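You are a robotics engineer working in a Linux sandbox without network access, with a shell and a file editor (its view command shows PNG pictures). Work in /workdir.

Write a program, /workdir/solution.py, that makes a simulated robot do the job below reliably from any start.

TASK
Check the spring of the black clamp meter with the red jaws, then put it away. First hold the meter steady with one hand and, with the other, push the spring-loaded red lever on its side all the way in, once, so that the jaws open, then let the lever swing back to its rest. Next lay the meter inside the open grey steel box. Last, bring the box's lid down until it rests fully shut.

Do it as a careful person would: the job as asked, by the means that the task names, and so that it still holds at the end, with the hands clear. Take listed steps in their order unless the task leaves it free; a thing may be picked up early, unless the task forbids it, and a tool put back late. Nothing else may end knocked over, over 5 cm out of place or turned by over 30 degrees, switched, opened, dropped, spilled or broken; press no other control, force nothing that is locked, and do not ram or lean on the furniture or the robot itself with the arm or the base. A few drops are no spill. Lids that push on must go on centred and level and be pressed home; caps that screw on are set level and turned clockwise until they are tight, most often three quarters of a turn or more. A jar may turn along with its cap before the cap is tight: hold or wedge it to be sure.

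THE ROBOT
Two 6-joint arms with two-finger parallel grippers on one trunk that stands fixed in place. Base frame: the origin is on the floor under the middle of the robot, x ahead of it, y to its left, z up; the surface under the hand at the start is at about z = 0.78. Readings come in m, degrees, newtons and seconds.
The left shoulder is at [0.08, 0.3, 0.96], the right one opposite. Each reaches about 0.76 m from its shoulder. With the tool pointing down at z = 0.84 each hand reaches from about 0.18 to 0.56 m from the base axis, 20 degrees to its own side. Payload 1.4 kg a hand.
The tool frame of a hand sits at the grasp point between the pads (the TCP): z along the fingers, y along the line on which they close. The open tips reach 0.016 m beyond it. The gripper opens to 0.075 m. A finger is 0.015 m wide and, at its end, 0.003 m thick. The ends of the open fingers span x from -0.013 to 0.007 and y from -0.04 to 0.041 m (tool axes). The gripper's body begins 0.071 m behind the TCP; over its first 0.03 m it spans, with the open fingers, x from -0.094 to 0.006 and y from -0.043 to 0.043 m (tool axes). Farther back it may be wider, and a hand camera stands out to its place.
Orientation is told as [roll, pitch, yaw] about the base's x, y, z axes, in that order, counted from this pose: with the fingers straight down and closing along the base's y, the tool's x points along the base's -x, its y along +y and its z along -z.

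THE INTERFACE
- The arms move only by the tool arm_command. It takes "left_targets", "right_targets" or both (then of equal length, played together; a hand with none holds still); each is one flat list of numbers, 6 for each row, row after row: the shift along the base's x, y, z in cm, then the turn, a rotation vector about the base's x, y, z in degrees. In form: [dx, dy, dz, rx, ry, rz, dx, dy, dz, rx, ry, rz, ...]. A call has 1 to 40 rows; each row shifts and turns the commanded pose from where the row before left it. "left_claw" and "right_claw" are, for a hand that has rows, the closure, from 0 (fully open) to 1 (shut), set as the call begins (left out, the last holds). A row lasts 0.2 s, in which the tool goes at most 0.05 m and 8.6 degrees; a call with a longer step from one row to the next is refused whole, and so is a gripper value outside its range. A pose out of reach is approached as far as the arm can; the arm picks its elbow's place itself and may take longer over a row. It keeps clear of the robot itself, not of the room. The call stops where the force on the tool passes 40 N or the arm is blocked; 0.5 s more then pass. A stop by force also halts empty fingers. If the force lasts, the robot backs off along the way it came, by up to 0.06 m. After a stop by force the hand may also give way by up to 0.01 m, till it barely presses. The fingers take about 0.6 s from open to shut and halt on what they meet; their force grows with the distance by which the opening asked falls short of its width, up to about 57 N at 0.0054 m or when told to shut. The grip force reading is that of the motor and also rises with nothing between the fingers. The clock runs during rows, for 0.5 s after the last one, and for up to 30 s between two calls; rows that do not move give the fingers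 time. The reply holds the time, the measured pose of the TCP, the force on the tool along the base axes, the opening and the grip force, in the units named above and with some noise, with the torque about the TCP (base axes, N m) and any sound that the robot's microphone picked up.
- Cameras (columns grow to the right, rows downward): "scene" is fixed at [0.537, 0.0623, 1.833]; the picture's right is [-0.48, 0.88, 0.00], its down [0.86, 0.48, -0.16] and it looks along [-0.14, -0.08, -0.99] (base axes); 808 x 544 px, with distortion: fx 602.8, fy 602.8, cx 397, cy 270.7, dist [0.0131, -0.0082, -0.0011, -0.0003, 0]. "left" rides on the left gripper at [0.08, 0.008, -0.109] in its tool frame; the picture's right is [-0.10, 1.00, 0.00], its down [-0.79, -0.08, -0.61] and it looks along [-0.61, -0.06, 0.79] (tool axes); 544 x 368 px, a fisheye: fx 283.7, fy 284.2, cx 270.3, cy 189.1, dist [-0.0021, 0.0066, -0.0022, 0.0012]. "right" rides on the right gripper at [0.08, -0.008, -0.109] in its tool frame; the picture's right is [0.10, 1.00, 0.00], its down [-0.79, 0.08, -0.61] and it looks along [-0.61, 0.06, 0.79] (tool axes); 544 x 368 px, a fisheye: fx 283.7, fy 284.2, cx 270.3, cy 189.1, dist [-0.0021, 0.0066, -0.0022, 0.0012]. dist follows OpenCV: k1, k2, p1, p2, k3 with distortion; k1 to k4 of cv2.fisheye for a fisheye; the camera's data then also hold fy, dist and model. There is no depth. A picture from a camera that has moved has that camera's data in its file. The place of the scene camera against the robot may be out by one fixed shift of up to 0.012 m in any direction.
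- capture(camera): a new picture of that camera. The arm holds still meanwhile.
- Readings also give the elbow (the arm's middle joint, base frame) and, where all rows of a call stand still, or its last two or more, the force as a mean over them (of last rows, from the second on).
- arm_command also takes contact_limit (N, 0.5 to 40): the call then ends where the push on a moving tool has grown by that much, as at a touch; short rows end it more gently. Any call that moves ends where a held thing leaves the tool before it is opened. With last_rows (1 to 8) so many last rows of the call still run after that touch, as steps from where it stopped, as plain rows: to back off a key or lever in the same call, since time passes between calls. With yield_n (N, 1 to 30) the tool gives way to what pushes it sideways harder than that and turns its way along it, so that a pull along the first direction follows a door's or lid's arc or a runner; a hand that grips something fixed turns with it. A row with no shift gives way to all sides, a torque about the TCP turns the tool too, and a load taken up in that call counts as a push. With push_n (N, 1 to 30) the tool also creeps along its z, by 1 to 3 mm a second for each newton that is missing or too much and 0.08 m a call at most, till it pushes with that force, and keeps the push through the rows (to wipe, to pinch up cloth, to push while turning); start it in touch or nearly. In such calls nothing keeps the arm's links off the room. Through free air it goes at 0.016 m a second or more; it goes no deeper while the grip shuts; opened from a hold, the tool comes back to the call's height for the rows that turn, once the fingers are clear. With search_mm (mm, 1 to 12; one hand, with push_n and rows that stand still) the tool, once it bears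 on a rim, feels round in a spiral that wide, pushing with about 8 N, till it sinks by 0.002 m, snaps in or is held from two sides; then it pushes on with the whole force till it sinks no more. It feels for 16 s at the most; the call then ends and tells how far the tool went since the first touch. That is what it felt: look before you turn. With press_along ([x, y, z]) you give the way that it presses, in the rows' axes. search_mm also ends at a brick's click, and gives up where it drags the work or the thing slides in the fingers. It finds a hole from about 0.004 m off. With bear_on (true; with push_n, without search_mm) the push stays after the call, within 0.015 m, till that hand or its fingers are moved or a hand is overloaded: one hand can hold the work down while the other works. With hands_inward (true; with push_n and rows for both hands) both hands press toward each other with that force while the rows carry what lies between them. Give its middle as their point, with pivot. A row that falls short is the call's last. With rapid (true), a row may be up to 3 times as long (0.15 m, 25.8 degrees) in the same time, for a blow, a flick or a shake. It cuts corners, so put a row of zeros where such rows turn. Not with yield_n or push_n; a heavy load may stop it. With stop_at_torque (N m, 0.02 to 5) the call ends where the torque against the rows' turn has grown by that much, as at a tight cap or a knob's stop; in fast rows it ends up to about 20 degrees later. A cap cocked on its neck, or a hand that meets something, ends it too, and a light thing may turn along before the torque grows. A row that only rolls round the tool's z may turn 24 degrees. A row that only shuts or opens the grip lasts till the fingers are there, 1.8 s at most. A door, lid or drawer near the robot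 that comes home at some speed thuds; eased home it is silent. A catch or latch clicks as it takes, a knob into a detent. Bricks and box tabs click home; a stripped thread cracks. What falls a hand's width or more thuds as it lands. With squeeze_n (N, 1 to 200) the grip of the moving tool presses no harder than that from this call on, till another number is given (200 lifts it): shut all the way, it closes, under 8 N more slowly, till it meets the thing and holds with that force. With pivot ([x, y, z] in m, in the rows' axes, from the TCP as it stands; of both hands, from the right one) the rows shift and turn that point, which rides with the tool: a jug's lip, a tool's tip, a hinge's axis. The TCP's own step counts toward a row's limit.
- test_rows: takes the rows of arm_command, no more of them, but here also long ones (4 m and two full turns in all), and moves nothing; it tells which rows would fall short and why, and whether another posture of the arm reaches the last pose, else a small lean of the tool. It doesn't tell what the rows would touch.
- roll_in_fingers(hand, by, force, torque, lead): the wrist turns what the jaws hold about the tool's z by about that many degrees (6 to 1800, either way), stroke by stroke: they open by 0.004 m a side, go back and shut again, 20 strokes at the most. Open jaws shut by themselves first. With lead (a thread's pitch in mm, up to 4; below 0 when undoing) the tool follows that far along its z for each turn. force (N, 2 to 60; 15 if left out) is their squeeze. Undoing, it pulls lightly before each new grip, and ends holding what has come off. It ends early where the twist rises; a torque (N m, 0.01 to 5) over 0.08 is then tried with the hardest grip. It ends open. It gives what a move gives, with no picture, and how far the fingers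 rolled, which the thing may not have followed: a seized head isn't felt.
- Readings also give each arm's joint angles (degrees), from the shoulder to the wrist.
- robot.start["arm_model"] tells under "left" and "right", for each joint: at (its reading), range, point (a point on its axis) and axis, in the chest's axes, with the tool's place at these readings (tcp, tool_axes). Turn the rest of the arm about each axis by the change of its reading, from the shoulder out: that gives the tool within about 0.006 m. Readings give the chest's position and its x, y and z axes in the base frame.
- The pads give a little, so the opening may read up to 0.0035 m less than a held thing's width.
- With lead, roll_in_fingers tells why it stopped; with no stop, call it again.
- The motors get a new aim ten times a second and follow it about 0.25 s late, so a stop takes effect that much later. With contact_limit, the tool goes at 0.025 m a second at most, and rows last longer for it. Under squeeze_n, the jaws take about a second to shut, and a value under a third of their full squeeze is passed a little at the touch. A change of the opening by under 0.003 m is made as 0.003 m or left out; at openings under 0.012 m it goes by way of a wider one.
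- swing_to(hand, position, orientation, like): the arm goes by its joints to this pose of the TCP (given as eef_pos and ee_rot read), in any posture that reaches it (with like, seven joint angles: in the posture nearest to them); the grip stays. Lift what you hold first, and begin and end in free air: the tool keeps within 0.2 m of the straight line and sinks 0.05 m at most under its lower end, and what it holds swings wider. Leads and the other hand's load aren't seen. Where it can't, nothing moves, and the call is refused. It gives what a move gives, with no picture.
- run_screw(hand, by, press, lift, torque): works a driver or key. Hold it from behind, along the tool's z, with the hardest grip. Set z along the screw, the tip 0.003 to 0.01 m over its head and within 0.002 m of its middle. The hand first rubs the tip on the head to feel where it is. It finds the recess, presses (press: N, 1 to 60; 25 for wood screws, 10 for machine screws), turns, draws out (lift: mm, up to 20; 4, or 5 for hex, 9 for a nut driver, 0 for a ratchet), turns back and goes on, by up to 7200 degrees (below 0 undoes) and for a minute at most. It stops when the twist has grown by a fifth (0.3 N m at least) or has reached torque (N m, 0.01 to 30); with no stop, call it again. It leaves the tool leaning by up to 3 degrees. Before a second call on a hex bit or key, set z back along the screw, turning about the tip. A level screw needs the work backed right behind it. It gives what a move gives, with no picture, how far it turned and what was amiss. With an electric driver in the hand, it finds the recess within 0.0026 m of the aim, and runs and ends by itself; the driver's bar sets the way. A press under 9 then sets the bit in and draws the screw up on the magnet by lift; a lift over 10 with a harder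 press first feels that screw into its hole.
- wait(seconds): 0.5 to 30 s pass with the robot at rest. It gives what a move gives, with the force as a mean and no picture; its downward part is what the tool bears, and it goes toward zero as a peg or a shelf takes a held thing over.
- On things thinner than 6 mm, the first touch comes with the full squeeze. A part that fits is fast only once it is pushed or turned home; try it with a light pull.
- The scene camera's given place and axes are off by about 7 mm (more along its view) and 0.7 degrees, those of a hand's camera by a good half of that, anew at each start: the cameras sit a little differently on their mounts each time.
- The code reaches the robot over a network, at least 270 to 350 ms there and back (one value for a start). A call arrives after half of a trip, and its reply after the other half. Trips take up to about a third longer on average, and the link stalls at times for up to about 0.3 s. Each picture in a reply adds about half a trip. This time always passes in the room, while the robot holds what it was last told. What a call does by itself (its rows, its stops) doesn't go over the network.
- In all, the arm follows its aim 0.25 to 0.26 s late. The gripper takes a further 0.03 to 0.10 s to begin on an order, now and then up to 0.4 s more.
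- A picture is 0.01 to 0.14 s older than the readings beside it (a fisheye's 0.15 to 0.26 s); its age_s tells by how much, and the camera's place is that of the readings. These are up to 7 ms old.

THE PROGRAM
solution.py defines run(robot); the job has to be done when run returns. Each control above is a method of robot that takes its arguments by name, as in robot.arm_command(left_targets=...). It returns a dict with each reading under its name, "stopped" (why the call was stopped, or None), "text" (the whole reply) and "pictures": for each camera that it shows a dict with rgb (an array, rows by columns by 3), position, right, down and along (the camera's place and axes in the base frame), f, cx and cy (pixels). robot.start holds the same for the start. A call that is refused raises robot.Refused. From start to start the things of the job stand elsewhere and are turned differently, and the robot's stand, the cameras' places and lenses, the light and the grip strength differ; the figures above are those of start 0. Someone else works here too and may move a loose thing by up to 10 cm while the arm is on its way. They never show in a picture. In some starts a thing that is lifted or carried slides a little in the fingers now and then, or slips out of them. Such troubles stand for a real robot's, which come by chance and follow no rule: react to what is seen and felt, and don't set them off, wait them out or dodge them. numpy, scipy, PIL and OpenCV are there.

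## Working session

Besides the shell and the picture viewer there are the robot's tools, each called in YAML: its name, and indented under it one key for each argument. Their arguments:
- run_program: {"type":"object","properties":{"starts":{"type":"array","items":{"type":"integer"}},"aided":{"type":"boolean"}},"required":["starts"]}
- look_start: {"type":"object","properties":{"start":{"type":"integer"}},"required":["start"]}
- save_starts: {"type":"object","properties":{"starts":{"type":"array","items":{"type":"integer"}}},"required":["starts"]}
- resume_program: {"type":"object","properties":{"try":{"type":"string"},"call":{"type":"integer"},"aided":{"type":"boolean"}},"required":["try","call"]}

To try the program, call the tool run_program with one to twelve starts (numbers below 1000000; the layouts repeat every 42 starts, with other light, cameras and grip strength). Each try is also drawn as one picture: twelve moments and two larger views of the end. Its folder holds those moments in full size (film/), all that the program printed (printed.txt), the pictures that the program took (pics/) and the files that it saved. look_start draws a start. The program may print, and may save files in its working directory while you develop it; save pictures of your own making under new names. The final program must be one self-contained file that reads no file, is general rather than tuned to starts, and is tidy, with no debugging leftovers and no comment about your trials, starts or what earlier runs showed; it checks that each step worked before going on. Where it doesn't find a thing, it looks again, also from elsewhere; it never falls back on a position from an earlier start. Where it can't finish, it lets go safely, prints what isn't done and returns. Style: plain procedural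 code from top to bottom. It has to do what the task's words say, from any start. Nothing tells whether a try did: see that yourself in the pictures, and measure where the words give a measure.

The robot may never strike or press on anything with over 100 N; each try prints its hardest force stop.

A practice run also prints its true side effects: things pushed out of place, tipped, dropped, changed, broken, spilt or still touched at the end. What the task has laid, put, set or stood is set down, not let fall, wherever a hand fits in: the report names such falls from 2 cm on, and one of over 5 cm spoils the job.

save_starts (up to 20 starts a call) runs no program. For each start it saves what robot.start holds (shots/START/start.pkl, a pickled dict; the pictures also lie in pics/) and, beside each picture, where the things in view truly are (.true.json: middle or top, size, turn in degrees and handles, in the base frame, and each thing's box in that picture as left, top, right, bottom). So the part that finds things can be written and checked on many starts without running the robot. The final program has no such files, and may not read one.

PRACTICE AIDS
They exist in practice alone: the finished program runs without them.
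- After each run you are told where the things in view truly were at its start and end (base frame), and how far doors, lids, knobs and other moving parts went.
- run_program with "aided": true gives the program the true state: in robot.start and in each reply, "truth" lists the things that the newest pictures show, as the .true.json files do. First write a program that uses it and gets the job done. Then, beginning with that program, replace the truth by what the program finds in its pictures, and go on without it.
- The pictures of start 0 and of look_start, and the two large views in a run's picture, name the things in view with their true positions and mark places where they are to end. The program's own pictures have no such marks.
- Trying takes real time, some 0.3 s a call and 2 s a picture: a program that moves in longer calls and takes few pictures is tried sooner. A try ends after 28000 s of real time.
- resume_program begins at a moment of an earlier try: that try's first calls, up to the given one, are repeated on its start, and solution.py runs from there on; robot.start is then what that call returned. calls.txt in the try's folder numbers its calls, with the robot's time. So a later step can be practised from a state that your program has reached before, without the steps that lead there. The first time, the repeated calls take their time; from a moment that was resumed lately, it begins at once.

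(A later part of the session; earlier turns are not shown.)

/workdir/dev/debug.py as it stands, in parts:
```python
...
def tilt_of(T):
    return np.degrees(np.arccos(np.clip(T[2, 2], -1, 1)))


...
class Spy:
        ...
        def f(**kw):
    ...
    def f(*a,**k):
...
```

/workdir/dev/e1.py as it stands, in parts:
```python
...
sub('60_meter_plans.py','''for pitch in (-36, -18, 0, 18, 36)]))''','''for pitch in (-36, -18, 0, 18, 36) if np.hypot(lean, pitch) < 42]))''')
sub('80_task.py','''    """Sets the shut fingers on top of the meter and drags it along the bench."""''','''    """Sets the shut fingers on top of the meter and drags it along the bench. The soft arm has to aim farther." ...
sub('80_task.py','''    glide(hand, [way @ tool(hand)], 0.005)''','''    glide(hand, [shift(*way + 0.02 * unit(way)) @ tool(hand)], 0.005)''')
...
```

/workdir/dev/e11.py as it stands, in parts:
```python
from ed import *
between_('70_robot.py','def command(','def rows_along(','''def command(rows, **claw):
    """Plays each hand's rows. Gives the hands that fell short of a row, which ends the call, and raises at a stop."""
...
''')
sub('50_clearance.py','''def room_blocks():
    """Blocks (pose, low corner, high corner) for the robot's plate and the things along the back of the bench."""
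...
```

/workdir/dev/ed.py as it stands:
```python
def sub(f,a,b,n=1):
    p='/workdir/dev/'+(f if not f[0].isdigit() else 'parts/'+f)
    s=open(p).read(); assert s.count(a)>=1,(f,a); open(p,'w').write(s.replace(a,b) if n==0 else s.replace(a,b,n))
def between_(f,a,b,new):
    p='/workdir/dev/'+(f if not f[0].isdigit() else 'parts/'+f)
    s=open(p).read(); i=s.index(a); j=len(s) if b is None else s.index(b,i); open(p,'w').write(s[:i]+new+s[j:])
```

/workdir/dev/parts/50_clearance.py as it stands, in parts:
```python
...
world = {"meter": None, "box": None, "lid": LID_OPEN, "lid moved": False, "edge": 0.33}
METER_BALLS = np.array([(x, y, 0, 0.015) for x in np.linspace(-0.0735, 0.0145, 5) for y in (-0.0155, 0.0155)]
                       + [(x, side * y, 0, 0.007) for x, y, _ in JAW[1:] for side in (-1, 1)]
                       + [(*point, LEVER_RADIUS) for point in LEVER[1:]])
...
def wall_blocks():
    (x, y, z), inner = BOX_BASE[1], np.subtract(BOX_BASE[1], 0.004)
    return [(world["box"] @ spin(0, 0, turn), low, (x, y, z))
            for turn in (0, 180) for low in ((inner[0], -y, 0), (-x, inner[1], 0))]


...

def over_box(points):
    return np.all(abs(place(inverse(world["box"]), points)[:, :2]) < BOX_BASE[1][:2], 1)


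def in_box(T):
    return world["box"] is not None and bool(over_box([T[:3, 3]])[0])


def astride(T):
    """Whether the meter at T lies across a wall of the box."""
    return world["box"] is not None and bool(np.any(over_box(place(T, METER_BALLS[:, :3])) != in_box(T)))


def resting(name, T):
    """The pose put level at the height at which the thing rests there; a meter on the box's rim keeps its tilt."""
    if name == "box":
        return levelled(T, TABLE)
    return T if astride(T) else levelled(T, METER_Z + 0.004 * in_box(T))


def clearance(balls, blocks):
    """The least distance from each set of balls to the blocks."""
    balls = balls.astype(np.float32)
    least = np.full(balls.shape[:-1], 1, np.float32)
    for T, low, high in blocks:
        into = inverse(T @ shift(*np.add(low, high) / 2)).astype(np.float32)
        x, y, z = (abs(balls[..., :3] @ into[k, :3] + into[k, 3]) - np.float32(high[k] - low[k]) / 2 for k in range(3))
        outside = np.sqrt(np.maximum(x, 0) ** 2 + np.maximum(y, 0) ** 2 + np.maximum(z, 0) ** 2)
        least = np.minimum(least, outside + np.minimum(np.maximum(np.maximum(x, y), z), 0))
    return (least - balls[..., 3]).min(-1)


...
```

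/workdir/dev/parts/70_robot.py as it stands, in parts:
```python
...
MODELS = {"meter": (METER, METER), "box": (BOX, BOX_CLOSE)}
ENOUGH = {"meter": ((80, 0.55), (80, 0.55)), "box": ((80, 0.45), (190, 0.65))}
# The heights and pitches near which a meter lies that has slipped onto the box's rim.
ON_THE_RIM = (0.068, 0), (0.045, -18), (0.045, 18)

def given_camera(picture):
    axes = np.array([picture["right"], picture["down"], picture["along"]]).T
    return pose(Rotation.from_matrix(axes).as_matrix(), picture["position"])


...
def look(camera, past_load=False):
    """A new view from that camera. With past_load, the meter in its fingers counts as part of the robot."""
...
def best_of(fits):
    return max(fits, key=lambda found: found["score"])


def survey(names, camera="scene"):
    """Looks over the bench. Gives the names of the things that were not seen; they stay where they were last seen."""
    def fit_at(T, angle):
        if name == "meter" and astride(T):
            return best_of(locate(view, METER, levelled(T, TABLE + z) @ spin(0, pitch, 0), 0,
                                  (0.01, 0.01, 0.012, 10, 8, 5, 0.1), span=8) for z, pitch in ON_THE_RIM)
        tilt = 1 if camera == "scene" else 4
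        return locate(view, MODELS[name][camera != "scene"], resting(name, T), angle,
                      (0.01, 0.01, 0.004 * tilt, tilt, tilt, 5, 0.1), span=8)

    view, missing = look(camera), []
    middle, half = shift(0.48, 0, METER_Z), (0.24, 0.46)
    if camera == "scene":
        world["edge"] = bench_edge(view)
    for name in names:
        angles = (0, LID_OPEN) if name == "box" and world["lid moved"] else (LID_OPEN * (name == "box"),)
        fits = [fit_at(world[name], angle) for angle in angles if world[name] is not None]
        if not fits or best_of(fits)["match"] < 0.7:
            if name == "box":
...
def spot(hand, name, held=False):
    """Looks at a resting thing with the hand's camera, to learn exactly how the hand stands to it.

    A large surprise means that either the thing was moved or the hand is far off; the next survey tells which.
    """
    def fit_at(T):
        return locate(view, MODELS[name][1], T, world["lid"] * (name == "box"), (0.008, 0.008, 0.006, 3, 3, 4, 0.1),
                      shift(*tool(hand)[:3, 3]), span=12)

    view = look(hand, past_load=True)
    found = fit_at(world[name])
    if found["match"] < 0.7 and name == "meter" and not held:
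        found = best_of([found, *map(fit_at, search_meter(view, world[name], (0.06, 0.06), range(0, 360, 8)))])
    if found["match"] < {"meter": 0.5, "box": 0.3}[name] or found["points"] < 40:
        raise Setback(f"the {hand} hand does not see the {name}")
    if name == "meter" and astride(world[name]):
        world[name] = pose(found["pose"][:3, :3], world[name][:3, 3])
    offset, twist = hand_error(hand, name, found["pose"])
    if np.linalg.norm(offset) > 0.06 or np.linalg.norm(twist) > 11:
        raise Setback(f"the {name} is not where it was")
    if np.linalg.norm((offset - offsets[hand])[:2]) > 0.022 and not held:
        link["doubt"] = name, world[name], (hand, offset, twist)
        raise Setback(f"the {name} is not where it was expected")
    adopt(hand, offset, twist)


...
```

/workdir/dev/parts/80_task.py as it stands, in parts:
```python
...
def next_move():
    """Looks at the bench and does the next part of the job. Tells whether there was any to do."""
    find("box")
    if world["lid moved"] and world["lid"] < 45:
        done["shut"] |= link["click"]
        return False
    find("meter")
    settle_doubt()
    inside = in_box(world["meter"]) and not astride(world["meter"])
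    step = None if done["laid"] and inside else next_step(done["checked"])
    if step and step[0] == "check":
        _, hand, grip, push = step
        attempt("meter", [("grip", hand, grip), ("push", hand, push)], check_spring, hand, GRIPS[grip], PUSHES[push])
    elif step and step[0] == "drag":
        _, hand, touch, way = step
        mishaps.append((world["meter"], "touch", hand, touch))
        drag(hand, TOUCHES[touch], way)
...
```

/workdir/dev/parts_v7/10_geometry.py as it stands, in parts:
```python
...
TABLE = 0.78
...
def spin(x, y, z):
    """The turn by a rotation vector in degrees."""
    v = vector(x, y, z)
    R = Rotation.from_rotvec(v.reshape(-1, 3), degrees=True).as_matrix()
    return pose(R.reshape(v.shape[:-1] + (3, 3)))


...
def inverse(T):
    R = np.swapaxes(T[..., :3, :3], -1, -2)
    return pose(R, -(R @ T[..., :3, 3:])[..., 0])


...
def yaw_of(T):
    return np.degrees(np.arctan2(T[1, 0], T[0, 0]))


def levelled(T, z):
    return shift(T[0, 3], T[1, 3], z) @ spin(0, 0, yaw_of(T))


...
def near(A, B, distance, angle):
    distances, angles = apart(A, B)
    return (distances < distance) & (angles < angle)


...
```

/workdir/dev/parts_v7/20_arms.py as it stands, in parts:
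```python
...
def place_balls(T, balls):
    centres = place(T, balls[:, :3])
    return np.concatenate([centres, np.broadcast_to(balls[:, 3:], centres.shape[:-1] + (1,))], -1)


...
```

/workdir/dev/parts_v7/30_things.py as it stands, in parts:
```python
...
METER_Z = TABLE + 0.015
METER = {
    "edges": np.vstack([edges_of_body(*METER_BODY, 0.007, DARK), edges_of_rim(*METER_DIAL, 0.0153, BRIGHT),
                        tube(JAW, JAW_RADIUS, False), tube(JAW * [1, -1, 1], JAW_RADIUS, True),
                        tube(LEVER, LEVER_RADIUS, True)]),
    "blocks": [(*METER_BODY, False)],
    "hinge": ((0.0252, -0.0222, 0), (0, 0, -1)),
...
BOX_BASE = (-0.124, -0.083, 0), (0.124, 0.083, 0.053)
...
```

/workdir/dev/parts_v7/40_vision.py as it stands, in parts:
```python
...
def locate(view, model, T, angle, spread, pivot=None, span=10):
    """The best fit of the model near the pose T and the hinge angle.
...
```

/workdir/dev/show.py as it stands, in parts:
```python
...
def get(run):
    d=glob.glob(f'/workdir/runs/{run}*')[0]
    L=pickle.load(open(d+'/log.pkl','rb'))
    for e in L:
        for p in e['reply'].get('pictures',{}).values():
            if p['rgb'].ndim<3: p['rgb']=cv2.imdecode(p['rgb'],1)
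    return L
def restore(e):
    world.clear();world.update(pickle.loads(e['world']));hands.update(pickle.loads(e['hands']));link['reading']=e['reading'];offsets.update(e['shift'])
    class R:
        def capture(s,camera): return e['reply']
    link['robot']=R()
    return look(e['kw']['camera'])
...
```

```bash
cd /workdir/runs; for r in 064_start226 064_start213 064_start222 064_start235; do echo $r; grep "DROPPED\|==\|!! next\|survey missing" -B0 $r/trace.txt | cut -c1-130 | awk '!s[$0]++' | head -50; done
```

```text
064_start226
  survey missing [] edge 0.396 (535 -65 795 y40) (472 178 780 y94)
--
  survey missing [] edge 0.396 (535 -65 795 y40) (472 179 780 y94)
== carry right g17 roll0 to (516 -75 795 y0) from (535 -65 795 y40)
  survey missing [] edge 0.396 (518 -74 795 y0) (473 179 780 y94)
  survey missing [] edge 0.396 (518 -71 795 y0) (473 179 780 y94)
== carry left g15 roll0 to (473 179 799 y-86) BOX from (518 -71 795 y0)
  !! next_move the left hand does not see the meter
  survey missing [] edge 0.396 (518 -71 795 y0) (472 179 780 y94)
  survey missing [] edge 0.396 (498 -148 795 y23) (472 179 780 y94)
== carry right g19 roll0 to (496 -150 795 y-45) from (498 -148 795 y23)
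  !! next_move the meter is not between the fingers
  survey missing [] edge 0.396 (498 -148 795 y23) (473 179 780 y94)
  survey missing [] edge 0.396 (492 -150 795 y23) (473 179 780 y94)
== carry right g17 roll0 to (496 -150 795 y-45) from (492 -150 795 y23)
  survey missing [] edge 0.396 (498 -148 795 y-45) (472 179 780 y94)
  survey missing [] edge 0.396 (500 -149 795 y-45) (472 179 780 y94)
== carry left g15 roll0 to (472 179 799 y-86) BOX from (500 -149 795 y-45)
  !! next_move the robot stopped (stopped in row 11 (left hand): the held thing left the tool; the commanded pose is now the measu
  survey missing [] edge 0.396 (500 -149 795 y-45) (473 179 780 y94)
  survey missing [] edge 0.396 (569 -44 795 y-63) (473 179 780 y94)
== carry left g15 roll6 to (473 179 799 y-86) BOX from (569 -44 795 y-63)
  DROPPED at (89 -6 75 y-173)
  survey missing [] edge 0.396 (474 229 799 y-68) (473 179 780 y94)
== drag left 1123 [  6.9 -39.4] from (474 229 799 y-68)
  survey missing [] edge 0.396 (475 226 799 y-67) (473 179 780 y94)
== drag left 766 [  3.5 -19.7] from (475 226 799 y-67)
== drag left 765 [  6.9 -39.4] from (474 229 799 y-68)
== drag left 912 [  3.5 -19.7] from (475 226 799 y-67)
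== drag left 1122 [  3.5 -19.7] from (474 229 799 y-68)
== drag left 787 [  3.5 -19.7] from (475 226 799 y-67)
== drag left 892 [  3.5 -19.7] from (474 229 799 y-68)
  survey missing [] edge 0.396 (474 224 799 y-65) (473 179 780 y94)
== drag left 388 [  3.5 -19.7] from (474 224 799 y-65)
  survey missing [] edge 0.396 (473 227 799 y-67) (473 179 780 y94)
== drag left 1101 [  3.5 -19.7] from (473 227 799 y-67)
== drag left 913 [  3.5 -19.7] from (473 227 799 y-67)
  !! next_move the meter is not where it was expected
  survey missing [] edge 0.396 (466 203 799 y-69) (473 179 780 y94)
== carry left g19 roll-6 to (473 179 799 y-86) BOX from (466 203 799 y-69)
  !! next_move the robot stopped (stopped in row 3 (left hand): the arm was blocked; the commanded pose is now the measured one)
  survey missing [] edge 0.396 (468 204 799 y-69) (465 182 780 y96)
  survey missing [] edge 0.396 (456 210 799 y-67) (465 182 780 y96)
== lid ('right', 7, 12)
  survey missing [] edge 0.396 (456 210 799 y-67) (466 179 780 y-84)
064_start213
  survey missing [] edge 0.400 (536 -216 795 y-119) (528 50 780 y-50)
--
== carry right g0 roll0 to (518 61 805 y160) BOX from (536 -216 795 y-119)
  DROPPED at (-62 -61 75 y-136)
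  survey missing [] edge 0.400 (482 75 799 y172) (528 50 780 y-50)
== carry left g0 roll-6 to (528 50 799 y140) BOX from (482 75 799 y172)
  !! next_move the left hand does not see the meter
== carry left g1 roll-6 to (516 40 799 y140) BOX from (482 75 799 y172)
== carry left g0 roll-6 to (528 50 799 y120) BOX from (482 75 799 y172)
== drag left 534 [-15.3 -12.9] from (482 75 799 y172)
== drag left 151 [-15.3 -12.9] from (482 75 799 y172)
== drag left 555 [-15.3 -12.9] from (482 75 799 y172)
== drag left 513 [-15.3 -12.9] from (482 75 799 y172)
== drag left 130 [-15.3 -12.9] from (482 75 799 y172)
== drag left 618 [-15.3 -12.9] from (482 75 799 y172)
== drag left 644 [-15.3 -12.9] from (482 75 799 y172)
== drag left 597 [-15.3 -12.9] from (482 75 799 y172)
== drag left 172 [-15.3 -12.9] from (482 75 799 y172)
== drag left 487 [-15.3 -12.9] from (482 75 799 y172)
== drag left 576 [-15.3 -12.9] from (482 75 799 y172)
== drag left 110 [-15.3 -12.9] from (482 75 799 y172)
064_start222
  survey missing [] edge 0.288 (348 -238 795 y-130) (378 210 780 y-87)
--
  survey missing [] edge 0.292 (348 -238 795 y-130) (379 209 780 y-87)
== carry right g6 roll0 to (352 -75 795 y180) from (348 -238 795 y-130)
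  !! next_move the robot stopped (stopped in row 7 (right hand): the held thing left the tool; the commanded pose is now the measu
  survey missing [] edge 0.292 (348 -238 795 y-130) (379 210 780 y-87)
  survey missing [] edge 0.292 (342 -187 795 y-143) (379 210 780 y-87)
== carry right g6 roll0 to (352 -50 795 y180) from (342 -187 795 y-143)
  !! next_move the meter is not where it was expected
  survey missing [] edge 0.292 (342 -187 795 y-143) (379 209 780 y-87)
  survey missing [] edge 0.292 (368 -147 795 y-138) (379 209 780 y-87)
== carry right g6 roll0 to (352 -50 795 y180) from (368 -147 795 y-138)
  survey missing [] edge 0.292 (353 -49 795 y180) (379 210 780 y-87)
  survey missing [] edge 0.292 (351 -47 795 y-180) (379 210 780 y-87)
== carry left g3 roll0 to (379 210 799 y93) BOX from (351 -47 795 y-180)
  DROPPED at (79 66 75 y173)
  survey missing [] edge 0.292 (442 124 826 y87) (379 210 780 y-87)
== carry left g7 roll0 to (378 225 799 y93) BOX from (442 124 826 y87)
  !! next_move the fingers did not get round the meter
  survey missing [] edge 0.292 (442 124 826 y82) (379 209 780 y-87)
  survey missing [] edge 0.292 (402 185 799 y93) (379 209 780 y-87)
== carry left g3 roll-6 to (379 209 799 y93) BOX from (402 185 799 y93)
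  !! next_move the left hand does not see the meter
== carry left g3 roll-6 to (379 209 799 y-87) BOX from (402 185 799 y93)
== carry left g0 roll-6 to (379 209 799 y83) BOX from (402 185 799 y93)
== carry left g1 roll-6 to (379 209 799 y93) BOX from (402 185 799 y93)
== carry right g15 roll-6 to (379 209 799 y93) BOX from (402 185 799 y93)
  !! next_move the right hand does not see the meter
== carry left g4 roll-6 to (379 209 799 y93) BOX from (402 185 799 y93)
== carry left g0 roll-6 to (379 209 799 y-97) BOX from (402 185 799 y93)
== carry left g1 roll-6 to (379 209 799 y-97) BOX from (402 185 799 y93)
== carry right g15 roll-6 to (365 193 799 y103) BOX from (402 185 799 y93)
== carry left g21 roll-12 to (379 209 799 y-87) BOX from (402 185 799 y93)
  DROPPED at (-63 -75 75 y-21)
  survey missing [] edge 0.292 (304 269 827 y-107) (379 209 780 y-87)
== carry left g0 roll0 to (379 209 799 y-97) BOX from (304 269 827 y-107)
  survey missing [] edge 0.292 (304 272 847 y-106) (379 209 780 y-87)
== carry left g3 roll0 to (379 209 799 y-87) BOX from (304 272 847 y-106)
  DROPPED at (48 -68 75 y38)
  survey missing [] edge 0.292 (304 272 847 y-104) (379 209 780 y-87)
  survey missing ['meter'] edge 0.292 (304 272 847 y-104) (379 209 780 y-87)
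  !! next_move the meter is not to be seen
064_start235
  survey missing [] edge 0.388 (502 -217 795 y18) (549 188 780 y147)
--
  survey missing [] edge 0.388 (502 -217 795 y18) (546 189 780 y148)
== carry right g19 roll0 to (508 -125 795 y-45) from (502 -217 795 y18)
  !! next_move the meter is not where it was expected
== carry right g17 roll0 to (448 -75 795 y120) from (502 -217 795 y18)
  survey missing [] edge 0.388 (450 -74 795 y120) (546 189 780 y148)
  survey missing [] edge 0.388 (453 -78 795 y120) (546 189 780 y148)
== carry left g0 roll0 to (546 189 799 y138) BOX from (453 -78 795 y120)
  DROPPED at (-15 44 75 y33)
  survey missing [] edge 0.388 (532 176 799 y156) (546 189 780 y148)
== carry left g0 roll6 to (546 189 799 y158) BOX from (532 176 799 y156)
  DROPPED at (24 26 75 y53)
  survey missing [] edge 0.388 (518 202 799 y-179) (546 189 780 y148)
== carry left g0 roll0 to (546 189 799 y158) BOX from (518 202 799 y-179)
  survey missing [] edge 0.388 (609 118 845 y177) (546 189 780 y148)
  survey missing [] edge 0.388 (552 152 799 y166) (546 189 780 y148)
== carry left g0 roll6 to (546 189 799 y158) BOX from (552 152 799 y166)
  survey missing [] edge 0.388 (545 190 799 y158) (546 189 780 y148)
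  survey missing [] edge 0.388 (543 187 799 y157) (546 189 780 y148)
== lid ('left', 10, 12)
  survey missing [] edge 0.388 (543 187 799 y157) (548 187 780 y-32)
```

```bash
cd /workdir/runs; sed -n '13,50p;119,195p' 064_start230/trace.txt | cut -c1-150
```

```text
== carry right g0 roll0 to (465 74 802 y-154) BOX from (345 -188 795 y-108)
6 t23 r 30  [ 356.9 -151.7  860.5] F [-3.9 -2.1 -0.3] gap 75.0 
7 cap right lever -0.0 lid 105.0 M (349 -186 795 y-108) 0 B (471 78 780 y-174) 0
  adopt right offset [-0.2 -6.8  2.6] twist [ 0.7  0.8 -2.2] mount 0.97
  fit 7 meter 0.90/143 a0.0 mv16 n1
8 t25 r 5  [ 358.2 -144.3  835.6] F [1.5 0.2 1.5] gap 75.0 
9 cap right lever -0.0 lid 105.0 M (349 -186 795 y-108) 0 B (471 78 780 y-174) 0
  adopt right offset [-1.1 -5.9  2.2] twist [ 1.2  0.6 -2.6] mount 0.97
  fit 9 meter 0.89/146 a-0.0 mv16 n1
10 t28 r 8  [ 358.2 -144.5  800.5] F [0.6 0.2 2.7] gap 75.0 
11 cap right lever -0.0 lid 105.0 M (349 -186 795 y-108) 0 B (471 78 780 y-174) 0
  adopt right offset [-1.4 -5.4  1.4] twist [ 1.3  0.4 -2.8] mount 0.97
  fit 11 meter 0.87/142 a0.0 mv26 n1
12 t31 r 1  [ 358.5 -144.7  800.3] F [0.3 0.3 3.1] gap 59.8 
13 cap right lever -0.0 lid 105.0 M (349 -185 795 y-108) 0 B (471 78 780 y-174) 0
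  fit 13 meter 0.79/135 a0.0 mv28 n1
  load [-39.9  -0.3   6.8] tilt 0.1
14 t33 r 4  [ 351.4 -147.8  815.7] F [ 0.   1.3 -5.4] gap 59.8 
15 t34 r 3  [ 357.6 -144.   822.7] F [-2.1 -0.7 -3.6] gap 59.8 
16 cap right lever -0.0 lid 105.0 M (348 -186 817 y-108) 0 B (471 78 780 y-174) 0
  fit 16 meter 0.71/135 a0.0 mv26 n1
  load [-39.8  -0.2   6.8] tilt 0.2
17 t45 r 40  [492.7  92.5 955.7] F [4.5 3.4 0.1] gap 59.8 
18 t47 r 6  [457.5  95.1 818.8] F [-4.4 -4.2  6.9] gap 59.6 
19 t50 r 8  [459.2  98.2 818.4] F [-5.3 -3.   9.4] gap 59.6 
20 t52 r 7  [459.9  98.4 818.4] F [-6.  -4.3 11.7] gap 59.6 
21 t54 r 7  [458.  100.5 816.9] F [ 0.6 -0.3 17.2] gap 59.6 
22 t55 r 1 stopped in row 1 (right hand): the force on the tool passed its limit at 40 N (the readings are from after the stop); the commanded pose is
  !! next_move the robot stopped (stopped in row 1 (right hand): the force on the tool passed its limit at 40 N (the readings are from after the stop)
23 t58 r 9  [408.6  92.8 883.4] F [4.4 3.5 0.4] gap 74.8 stops so far: 1, the hardest at 40 N
24 t67 r 40  [ 246.4 -555.4  957. ] F [1.1 0.  0.6] gap 74.8 stops so far: 1, the hardest at 40 N
25 t68 r 1  [ 242.5 -564.4  956.6] F [-1.8  1.1  0.1] gap 74.8 stops so far: 1, the hardest at 40 N
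26 cap scene lever -0.0 lid 105.0 M (427 65 799 y-130) 0 B (471 78 780 y-174) 0
  fit 26 box 0.87/232 a105.0 mv93 n1
  survey missing [] edge 0.300 (345 -188 795 y-108) (465 74 780 y-174)
27 cap scene lever -0.0 lid 105.0 M (427 65 799 y-130) 0 B (471 78 780 y-174) 0
  fit 27 meter 0.91/217 a-0.0 mv57 n7
  survey missing [] edge 0.300 (422 62 799 y-130) (465 74 780 y-174)
== drag left 786 [-20.  -34.6] from (471 100 799 y-4)
64 t157 l 22  [468.2 103.5 873.6] F [-7.9  3.9 -2.2] gap 74.8 stops so far: 1, the hardest at 40 N
65 cap left lever -0.0 lid 105.0 M (475 106 799 y-4) 0 B (471 78 780 y-174) 0
  adopt left offset [-5.8 -7.9  6.7] twist [ 1.5 -2.6 -0.9] mount 1.00
  fit 65 meter 0.89/195 a0.0 mv63 n1
66 t160 l 3  [461.7 101.9 864.2] F [-2.5  2.7 -2.2] gap 74.8 stops so far: 1, the hardest at 40 N
67 t161 l 1  [463.1 102.4 867. ] F [ 0.7  0.2 -1. ] gap 74.8 stops so far: 1, the hardest at 40 N
68 cap left lever -0.0 lid 105.0 M (475 106 799 y-4) 0 B (471 78 780 y-174) 0
  adopt left offset [-6.4 -8.   6.5] twist [ 1.5 -2.4 -0.9] mount 1.00
  fit 68 meter 0.91/202 a-0.0 mv60 n1
69 t163 l 1  [464.4 102.7 868.6] F [ 3.1 -1.4 -1. ] gap 0.0 stops so far: 1, the hardest at 40 N
70 t166 l 10  [476.8 104.8 828.2] F [-0.5 -1.   1.3] gap 0.0 stops so far: 1, the hardest at 40 N
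71 t167 l 3  [476.  105.  826.9] F [ 1.9 -1.9 13.1] gap 0.0 stops so far: 1, the hardest at 40 N
72 t171 l 15  [457.7  67.7 827.2] F [-1.3  3.6 10.1] gap 0.0 stops so far: 1, the hardest at 40 N
73 t172 l 3  [460.2  69.7 828.1] F [ 3.4 -3.1  4. ] gap 0.0 stops so far: 1, the hardest at 40 N
74 t175 l 6  [443.9  66.5 858.1] F [-0.6 -0.3 -1.9] gap 0.0 stops so far: 1, the hardest at 40 N
75 t178 l 9  [442.8  83.1 955.7] F [ 0.6  0.4 -1.6] gap 0.0 stops so far: 1, the hardest at 40 N
76 t183 l 21  [237.6 553.5 950.8] F [-0.4 -3.8 -3.7] gap 0.0 stops so far: 1, the hardest at 40 N
77 t184 l 1  [238.  554.5 951.4] F [-1.6 -2.9 -1.2] gap 75.0 stops so far: 1, the hardest at 40 N
78 cap scene lever -0.0 lid 105.0 M (459 72 799 y-4) 0 B (471 78 780 y-174) 0
  fit 78 box 0.89/232 a105.0 mv91 n1
  survey missing [] edge 0.300 (454 63 799 y-4) (465 74 780 y-174)
79 cap scene lever -0.0 lid 105.0 M (459 72 799 y-4) 0 B (471 78 780 y-174) 0
  fit 79 meter 0.97/212 a-0.0 mv63 n1
  survey missing [] edge 0.300 (455 66 799 y-4) (465 74 780 y-174)
== carry left g17 roll0 to (465 74 799 y6) BOX from (455 66 799 y-4)
80 t193 l 24  [410.8  78.6 869.5] F [-6.4  4.7 -1.4] gap 75.0 stops so far: 1, the hardest at 40 N
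81 cap left lever -0.0 lid 105.0 M (459 72 799 y-4) 0 B (471 78 780 y-174) 0
  adopt left offset [-7.6 -6.6  5.7] twist [ 1.1 -3.7 -1.5] mount 1.00
  fit 81 meter 0.93/221 a0.0 mv55 n1
82 t196 l 5  [409.3  76.5 836.5] F [-0.1  0.1  1.7] gap 75.0 stops so far: 1, the hardest at 40 N
83 cap left lever -0.0 lid 105.0 M (459 72 799 y-4) 0 B (471 78 780 y-174) 0
  adopt left offset [-7.7 -6.9  4.6] twist [ 1.1 -3.6 -1.3] mount 1.00
  fit 83 meter 0.93/212 a-0.0 mv48 n1
84 t199 l 8  [410.5  75.3 799.5] F [ 2.8 -2.4  1.3] gap 75.0 stops so far: 1, the hardest at 40 N
85 cap left lever -0.0 lid 105.0 M (459 72 799 y-4) 0 B (471 78 780 y-174) 0
  adopt left offset [-8.5 -7.8  3.9] twist [ 1.2 -3.6 -1.2] mount 1.00
  fit 85 meter 0.85/172 a0.0 mv28 n1
86 t201 l 1  [409.4  77.7 799.1] F [-1.6  0.1 -1.2] gap 75.0 stops so far: 1, the hardest at 40 N
87 t202 l 1  [410.3  76.8 803.2] F [ 3.5 -3.  -2.4] gap 75.0 stops so far: 1, the hardest at 40 N
88 t204 l 1  [411.   77.  805.3] F [ 0.6 -0.7 -0.2] gap 59.6 stops so far: 1, the hardest at 40 N
89 cap left lever -0.0 lid 105.0 M (459 71 799 y-4) 0 B (471 78 780 y-174) 0
  fit 89 meter 0.91/154 a0.0 mv22 n1
  load [-52.6   0.4  10.3] tilt 0.3
90 t207 l 8  [405.4  81.  864.7] F [-0.6  0.1 -5.5] gap 59.6 stops so far: 1, the hardest at 40 N
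91 t208 l 3  [410.1  75.6 874.9] F [ 2.1 -1.1 -4.3] gap 59.6 stops so far: 1, the hardest at 40 N
92 cap left lever -0.0 lid 105.0 M (459 71 868 y-4) 0 B (471 78 780 y-174) 0
  fit 92 meter 0.81/154 a0.0 mv22 n1
  load [-52.6   0.4  10.2] tilt 0.4
93 t211 l 4  [420.   75.3 878. ] F [-9.6  5.  -4.4] gap 59.6 stops so far: 1, the hardest at 40 N
94 cap left lever -0.0 lid 105.0 M (467 77 871 y5) 1 B (471 78 780 y-174) 0
  fit 94 meter 0.74/154 a0.0 mv19 n1
  load [-52.8   0.4  10.4] tilt 0.4
95 cap left lever -0.0 lid 105.0 M (467 77 871 y5) 1 B (471 78 780 y-174) 0
  adopt left offset [-9.  -8.9  0.8] twist [ 1.7 -3.2 -0.9] mount 1.00
  fit 95 box 0.91/111 a105.0 mv33 n1
96 cap left lever -0.0 lid 105.0 M (467 77 871 y5) 1 B (471 78 780 y-174) 0
  adopt left offset [-9.2 -8.2  0.8] twist [ 2.1 -3.4 -1. ] mount 1.00
  fit 96 box 0.89/111 a105.0 mv31 n1
97 t216 l 10  [421.3  76.4 822.6] F [ 3.  -2.4 -1.5] gap 59.6 stops so far: 1, the hardest at 40 N
98 t218 l 8  [422.8  76.9 805.4] F [-0.8 -0.8  0.5] gap 59.6 stops so far: 1, the hardest at 40 N
99 t220 l 1  [421.9  76.1 805.6] F [-1.  -1.1  0.1] gap 74.8 stops so far: 1, the hardest at 40 N
100 t223 l 8  [429.7  75.3 874.8] F [-1.8  1.5 -2.8] gap 74.8 stops so far: 1, the hardest at 40 N
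101 t226 l 9  [428.8 105.  970.7] F [-0.8 -0.7 -1.8] gap 74.8 stops so far: 1, the hardest at 40 N
102 t231 l 22  [236.6 554.9 948.1] F [-2.2 -5.4 -2.3] gap 74.8 stops so far: 1, the hardest at 40 N
103 cap scene lever -0.0 lid 105.0 M (470 80 799 y6) 0 B (471 78 780 y-174) 0
  fit 103 box 0.88/232 a105.0 mv91 n1
  survey missing [] edge 0.300 (466 74 799 y6) (465 74 780 y-174)
104 cap scene lever -0.0 lid 105.0 M (470 80 799 y6) 0 B (471 78 780 y-174) 0
  fit 104 meter 0.99/212 a-0.0 mv69 n1
  survey missing [] edge 0.300 (466 73 799 y7) (465 74 780 y-174)
== lid ('right', 10, 12)
105 t240 r 24  [311.5 -86.6 971.5] F [ 0.2 -0.1  2.4] gap 74.8 stops so far: 1, the hardest at 40 N
106 cap right lever -0.0 lid 105.0 M (470 80 799 y6) 0 B (471 78 780 y-174) 0
  adopt right offset [-4.5 -3.9  4.6] twist [ 0.6 -1.1 -3.1] mount 0.97
  fit 106 box 0.85/116 a105.0 mv52 n1
107 t242 r 5  [334.4 -81.8 964.3] F [-3.3 -2.  -0.2] gap 74.8 stops so far: 1, the hardest at 40 N
```

```bash
cd /workdir/runs; for r in 064_start226 064_start222 064_start213; do grep -B2 "!! spot the .* does not see" $r/trace.txt | grep " cap " | awk '{printf "%s ", $1}'; echo; done; grep -A1 "!! spot the .* does not see" 064_start2{26,22,13}/trace.txt | grep fit | cut -c1-80
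```

```text
30 128 134 140 146 152 158 164 170 176 
95 101 107 113 127 133 139 145 151 157 167 193 
28 34 40 46 52 58 64 70 76 82 88 94 100 106 112 118 124 130 137 
064_start226/trace.txt-  fit 30 meter 0.24/202 a0.0 mv5 n7
064_start226/trace.txt-  fit 128 meter 0.41/205 a-0.0 mv22 n7
064_start226/trace.txt-  fit 134 meter 0.37/220 a-0.0 mv32 n7
064_start226/trace.txt-  fit 140 meter 0.28/142 a0.0 mv0 n7
064_start226/trace.txt-  fit 146 meter 0.31/186 a0.0 mv31 n7
064_start226/trace.txt-  fit 152 meter 0.25/183 a0.0 mv0 n7
064_start226/trace.txt-  fit 158 meter 0.28/214 a0.0 mv17 n7
064_start226/trace.txt-  fit 164 meter 0.36/189 a0.0 mv38 n7
064_start226/trace.txt-  fit 170 meter 0.26/187 a-0.0 mv0 n7
064_start226/trace.txt-  fit 176 meter 0.28/142 a0.0 mv31 n7
064_start222/trace.txt-  fit 95 meter 0.46/136 a0.0 mv13 n7
064_start222/trace.txt-  fit 101 meter 0.48/135 a0.0 mv14 n7
064_start222/trace.txt-  fit 107 meter 0.48/116 a0.0 mv0 n7
064_start222/trace.txt-  fit 113 meter 0.43/101 a0.0 mv0 n7
064_start222/trace.txt-  fit 127 meter 0.47/133 a0.0 mv7 n7
064_start222/trace.txt-  fit 133 meter 0.48/136 a0.0 mv14 n7
064_start222/trace.txt-  fit 139 meter 0.49/126 a0.0 mv10 n7
064_start222/trace.txt-  fit 145 meter 0.47/113 a0.0 mv0 n7
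064_start222/trace.txt-  fit 151 meter 0.47/101 a0.0 mv0 n7
064_start222/trace.txt-  fit 157 meter 0.47/135 a0.0 mv13 n7
064_start222/trace.txt-  fit 167 meter 0.44/120 a0.0 mv7 n7
064_start222/trace.txt-  fit 193 meter 0.35/181 a0.0 mv16 n7
064_start213/trace.txt-  fit 28 meter 0.40/128 a-0.0 mv0 n7
064_start213/trace.txt-  fit 34 meter 0.44/106 a0.0 mv0 n7
064_start213/trace.txt-  fit 40 meter 0.49/110 a-0.0 mv11 n7
064_start213/trace.txt-  fit 46 meter 0.48/104 a-0.0 mv8 n7
064_start213/trace.txt-  fit 52 meter 0.40/126 a0.0 mv0 n7
064_start213/trace.txt-  fit 58 meter 0.45/106 a0.0 mv0 n7
064_start213/trace.txt-  fit 64 meter 0.35/217 a0.0 mv9 n7
064_start213/trace.txt-  fit 70 meter 0.36/197 a0.0 mv5 n7
064_start213/trace.txt-  fit 76 meter 0.35/183 a-0.0 mv6 n7
064_start213/trace.txt-  fit 82 meter 0.32/227 a-0.0 mv13 n7
064_start213/trace.txt-  fit 88 meter 0.41/217 a-0.0 mv25 n7
064_start213/trace.txt-  fit 94 meter 0.41/203 a0.0 mv28 n7
064_start213/trace.txt-  fit 100 meter 0.42/190 a0.0 mv24 n7
064_start213/trace.txt-  fit 106 meter 0.39/169 a-0.0 mv23 n7
064_start213/trace.txt-  fit 112 meter 0.41/157 a0.0 mv0 n7
064_start213/trace.txt-  fit 118 meter 0.33/223 a0.0 mv15 n7
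064_start213/trace.txt-  fit 124 meter 0.37/193 a0.0 mv0 n7
064_start213/trace.txt-  fit 130 meter 0.49/111 a-0.0 mv12 n7
064_start213/trace.txt-  fit 137 meter 0.39/224 a-0.0 mv20 n7
```

```bash
cd /workdir/dev; python show.py 064_start226 30 128 134 140 146 152; cp ../view/c1.png ../view/a.png;  python show.py 064_start222 95 107 193; cp ../view/c1.png ../view/b.png; python show.py 064_start213 28 64 94; python -c "
import cv2,numpy as np
cv2.imwrite('/workdir/view/c1.png',np.vstack([cv2.imread('/workdir/view/%s.png'%k) for k in ('a','b','c1')]))"; grep -E "^(30|128|134|140) cap" ../runs/064_start226/trace.txt;  grep -E "^(95|107|193) cap" ../runs/064_start222/trace.txt; grep -E "^(28) cap" ../runs/064_start213/trace.txt
```

```text
30 cap left lever -0.0 lid 105.0 M (506 -153 795 y23) 0 B (480 177 780 y95) 0
128 cap left lever -0.0 lid 105.0 M (486 220 818 y-67) 21 B (480 177 780 y95) 0
134 cap left lever -0.0 lid 105.0 M (486 220 818 y-67) 21 B (480 177 780 y95) 0
140 cap left lever -0.0 lid 105.0 M (486 220 818 y-67) 21 B (480 177 780 y95) 0
95 cap left lever -0.0 lid 105.0 M (417 177 799 y92) 0 B (397 200 780 y-88) 0
107 cap left lever -0.0 lid 105.0 M (417 177 799 y92) 0 B (397 200 780 y-88) 0
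193 cap left lever -0.0 lid 105.0 M (323 261 848 y-106) 0 B (397 200 780 y-88) 0
28 cap left lever -0.0 lid 105.0 M (480 86 822 y169) 15 B (533 58 780 y-50) 0
```

View /workdir/view/c1.png

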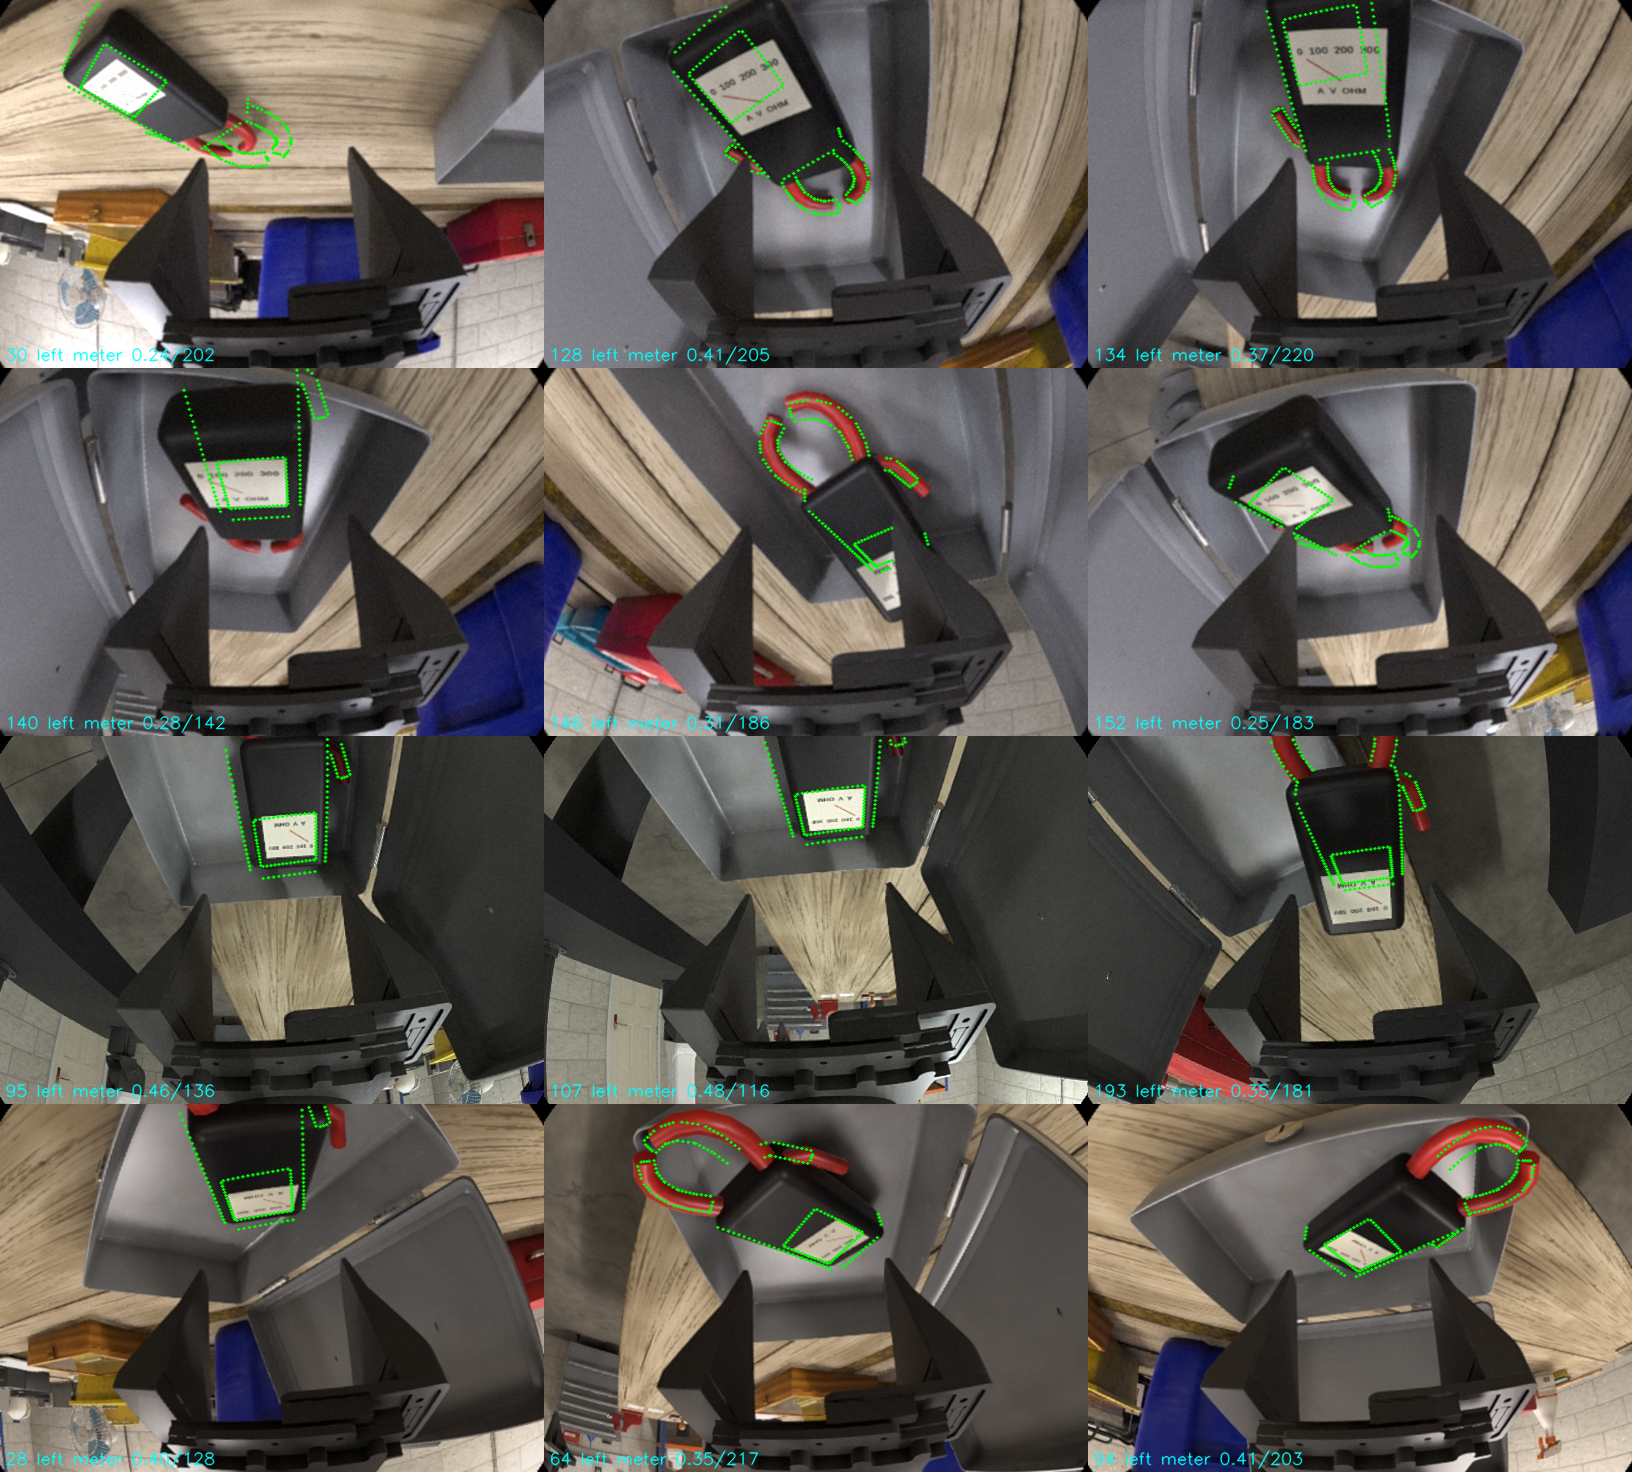

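```bash
cd /workdir/dev; python - <<'E'
from ed import *
between_('50_clearance.py','def over_box(points):','def clearance(','''def in_box(T):
    return world["box"] is not None and bool(np.all(abs((inverse(world["box"]) @ T)[:2, 3]) < BOX_BASE[1][:2]))


def by_a_wall(T):
    """Whether the meter at T reaches to a wall of the box, so that it may be lying on the rim."""
    balls = place_balls(levelled(T, METER_Z), METER_BALLS)
    return world["box"] is not None and clearance(balls, wall_blocks()) < 0.006


def on_rim(T):
    return T[2, 3] > METER_Z + 0.012 and by_a_wall(T)


def resting(name, T):
    """The pose put level at the height at which the thing rests there; a meter on the box's rim keeps its tilt."""
    if name == "box":
        return levelled(T, TABLE)
    return T if on_rim(T) else levelled(T, METER_Z + 0.004 * in_box(T))


''')
between_('70_robot.py','        if name == "meter" and astride(T):','    view, missing = look(camera)','''        if name == "meter" and by_a_wall(T):
            return best_of(locate(view, METER, levelled(T, METER_Z + up) @ spin(0, pitch, 0), 0,
                                  (0.01, 0.01, 0.012, 10, 8, 5, 0.1), span=8) for up, pitch in BY_A_WALL)
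        tilt = 1 if camera == "scene" else 4
        return locate(view, MODELS[name][camera != "scene"], resting(name, T), angle,
                      (0.01, 0.01, 0.004 * tilt, tilt, tilt, 5, 0.1), span=8)

''')
between_('70_robot.py','# The heights and pitches near','\n\ndef given_camera','''# How high and how pitched the meter may lie by a wall of the box: beside it, with one end on it, or on top of it.
BY_A_WALL = (0, 0), (0.028, -18), (0.028, 18), (0.053, 0)
''')
sub('70_robot.py','astride(world[name])','on_rim(world[name])')
sub('80_task.py','astride(world["meter"])','on_rim(world["meter"])')
E
cat > t77.py <<'E'
from show import *
def samples():
    out=[]
    for d in ['062_start226']+sorted(x[14:] for x in glob.glob('/workdir/runs/06[34]_*')):
        L=get(d);last=None;scene=None
        for e in L:
            if e['name']!='capture' or 'meter' not in e['truth']: continue
            t=e['truth'];world['box']=t['box']
            if not (in_box(t['meter']) or by_a_wall(t['meter'])) or t['lid']<100: continue
            H=pickle.loads(e['hands'])
            if e['kw']['camera']=='scene':
                if any(f[0]=='meter' for f in e.get('fits',[])) and (last is None or not near(last,t['meter'],0.008,4)) and e['n']>4:
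                    last=t['meter'];scene=(d,e,[]);out.append(scene)
            elif scene and near(last,t['meter'],0.004,2) and H[e['kw']['camera']]['load'] is None and any(f[0]=='meter' for f in e.get('fits',[])): scene[2].append(e)
    return out
if __name__=='__main__':
  S=samples();pickle.dump(S,open('rim.pkl','wb'))
  for run,e,hs in S:
    v=restore(e);t=e['truth'];t0=time.time();dz=world['box'][:3,3]-t['box'][:3,3]
    m=survey(['meter']);R=world['meter']
    print(run,e['n'],len(hs),'true z%.0f tilt %d'%(1000*t['meter'][2,3],t['tilt']),'|',m,np.round(1000*(R[:3,3]-t['meter'][:3,3]-dz)),'yaw %.0f'%(yaw_of(R)-yaw_of(t['meter'])),'tilt %.0f'%tilt_of(R),by_a_wall(R),on_rim(R),'%.1fs'%(time.time()-t0))
E
python t77.py
```

```text
062_start226 115 0 true z823 tilt 16 | [] [-2.  2. -9.] yaw -1 tilt 20 True True 2.7s
063_start213 24 3 true z799 tilt 0 | [] [1. 2. 0.] yaw -0 tilt 0 True False 2.1s
063_start213 43 3 true z825 tilt 17 | [] [  7.  -6. -26.] yaw 0 tilt 0 True False 2.9s
063_start213 68 18 true z832 tilt 25 | [] [  3.  -0. -15.] yaw -0 tilt 23 True True 3.1s
063_start222 52 3 true z799 tilt 0 | [] [3. 1. 0.] yaw 1 tilt 0 False False 2.4s
063_start222 69 3 true z799 tilt 0 | [] [3. 1. 0.] yaw 1 tilt 0 True False 2.3s
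063_start222 85 16 true z835 tilt 29 | [] [  0.  -2. -13.] yaw 8 tilt 20 True True 1.6s
063_start226 47 123 true z848 tilt 0 | [] [ -5.   9. -26.] yaw 1 tilt 13 True True 2.6s
063_start228 56 3 true z799 tilt 0 | [] [-0.  5.  0.] yaw 1 tilt 0 True False 1.9s
063_start228 75 3 true z823 tilt 17 | [] [  3.   5. -24.] yaw -0 tilt 0 True False 2.3s
063_start228 96 3 true z823 tilt 16 | [] [  3.   4. -24.] yaw 1 tilt 0 True False 2.3s
063_start228 134 0 true z799 tilt 0 | [] [-4. -1.  0.] yaw 1 tilt 0 False False 0.1s
063_start230 23 3 true z826 tilt 19 | [] [  6.   2. -10.] yaw 1 tilt 19 True True 2.1s
063_start230 43 18 true z845 tilt 8 | [] [ 12.   6. -27.] yaw -2 tilt 4 True True 0.4s
063_start235 83 3 true z799 tilt 0 | [] [ 1. -2.  0.] yaw 0 tilt 0 True False 3.0s
063_start235 114 3 true z824 tilt 17 | [] [ -0.  -1. -14.] yaw -0 tilt 8 True True 0.4s
063_start235 133 78 true z844 tilt 9 | [] [ -3.   1. -25.] yaw -3 tilt 26 True True 0.4s
064_start213 26 19 true z822 tilt 15 | [] [ 2.  1. -7.] yaw -0 tilt 18 True True 2.6s
064_start222 74 2 true z848 tilt 0 | [] [  7.  -4. -24.] yaw -1 tilt 8 True True 2.9s
064_start222 93 18 true z799 tilt 0 | [] [ 4. -0.  0.] yaw 0 tilt 0 False False 2.9s
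064_start222 191 4 true z848 tilt 0 | [] [ -1.  -1. -23.] yaw -1 tilt 18 True True 2.8s
064_start222 216 7 true z15 tilt 180 | ['meter'] [-100.  221.  832.] yaw -145 tilt 3 True True 1.5s
064_start226 126 9 true z818 tilt 21 | [] [ -5.   9. -19.] yaw -2 tilt 0 True False 2.3s
064_start226 186 3 true z799 tilt 0 | [] [-4.  8.  0.] yaw -1 tilt 0 True False 0.3s
064_start226 217 0 true z799 tilt 0 | [] [-4.  3.  0.] yaw -1 tilt 0 True False 0.1s
064_start230 27 3 true z799 tilt 0 | [] [5. 3. 0.] yaw 0 tilt 0 True False 1.6s
064_start230 44 3 true z799 tilt 0 | [] [ 1. -2.  0.] yaw -0 tilt 0 False False 1.6s
064_start230 63 2 true z799 tilt 0 | [] [ 3. -2.  0.] yaw -0 tilt 0 False False 0.1s
064_start230 79 3 true z799 tilt 0 | [] [ 2. -2.  0.] yaw 0 tilt 0 False False 0.1s
064_start230 104 0 true z799 tilt 0 | [] [ 2. -3.  0.] yaw 1 tilt 0 False False 0.1s
064_start235 57 3 true z799 tilt 0 | [] [ 2. -2.  0.] yaw 0 tilt 0 False False 2.8s
064_start235 80 3 true z799 tilt 0 | [] [ 1. -1.  0.] yaw 1 tilt 0 False False 3.2s
064_start235 99 3 true z799 tilt 0 | [] [ 1. -2.  0.] yaw 1 tilt 0 True False 4.2s
064_start235 124 0 true z799 tilt 0 | [] [ 1. -1.  0.] yaw 0 tilt 0 False False 0.1s
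```

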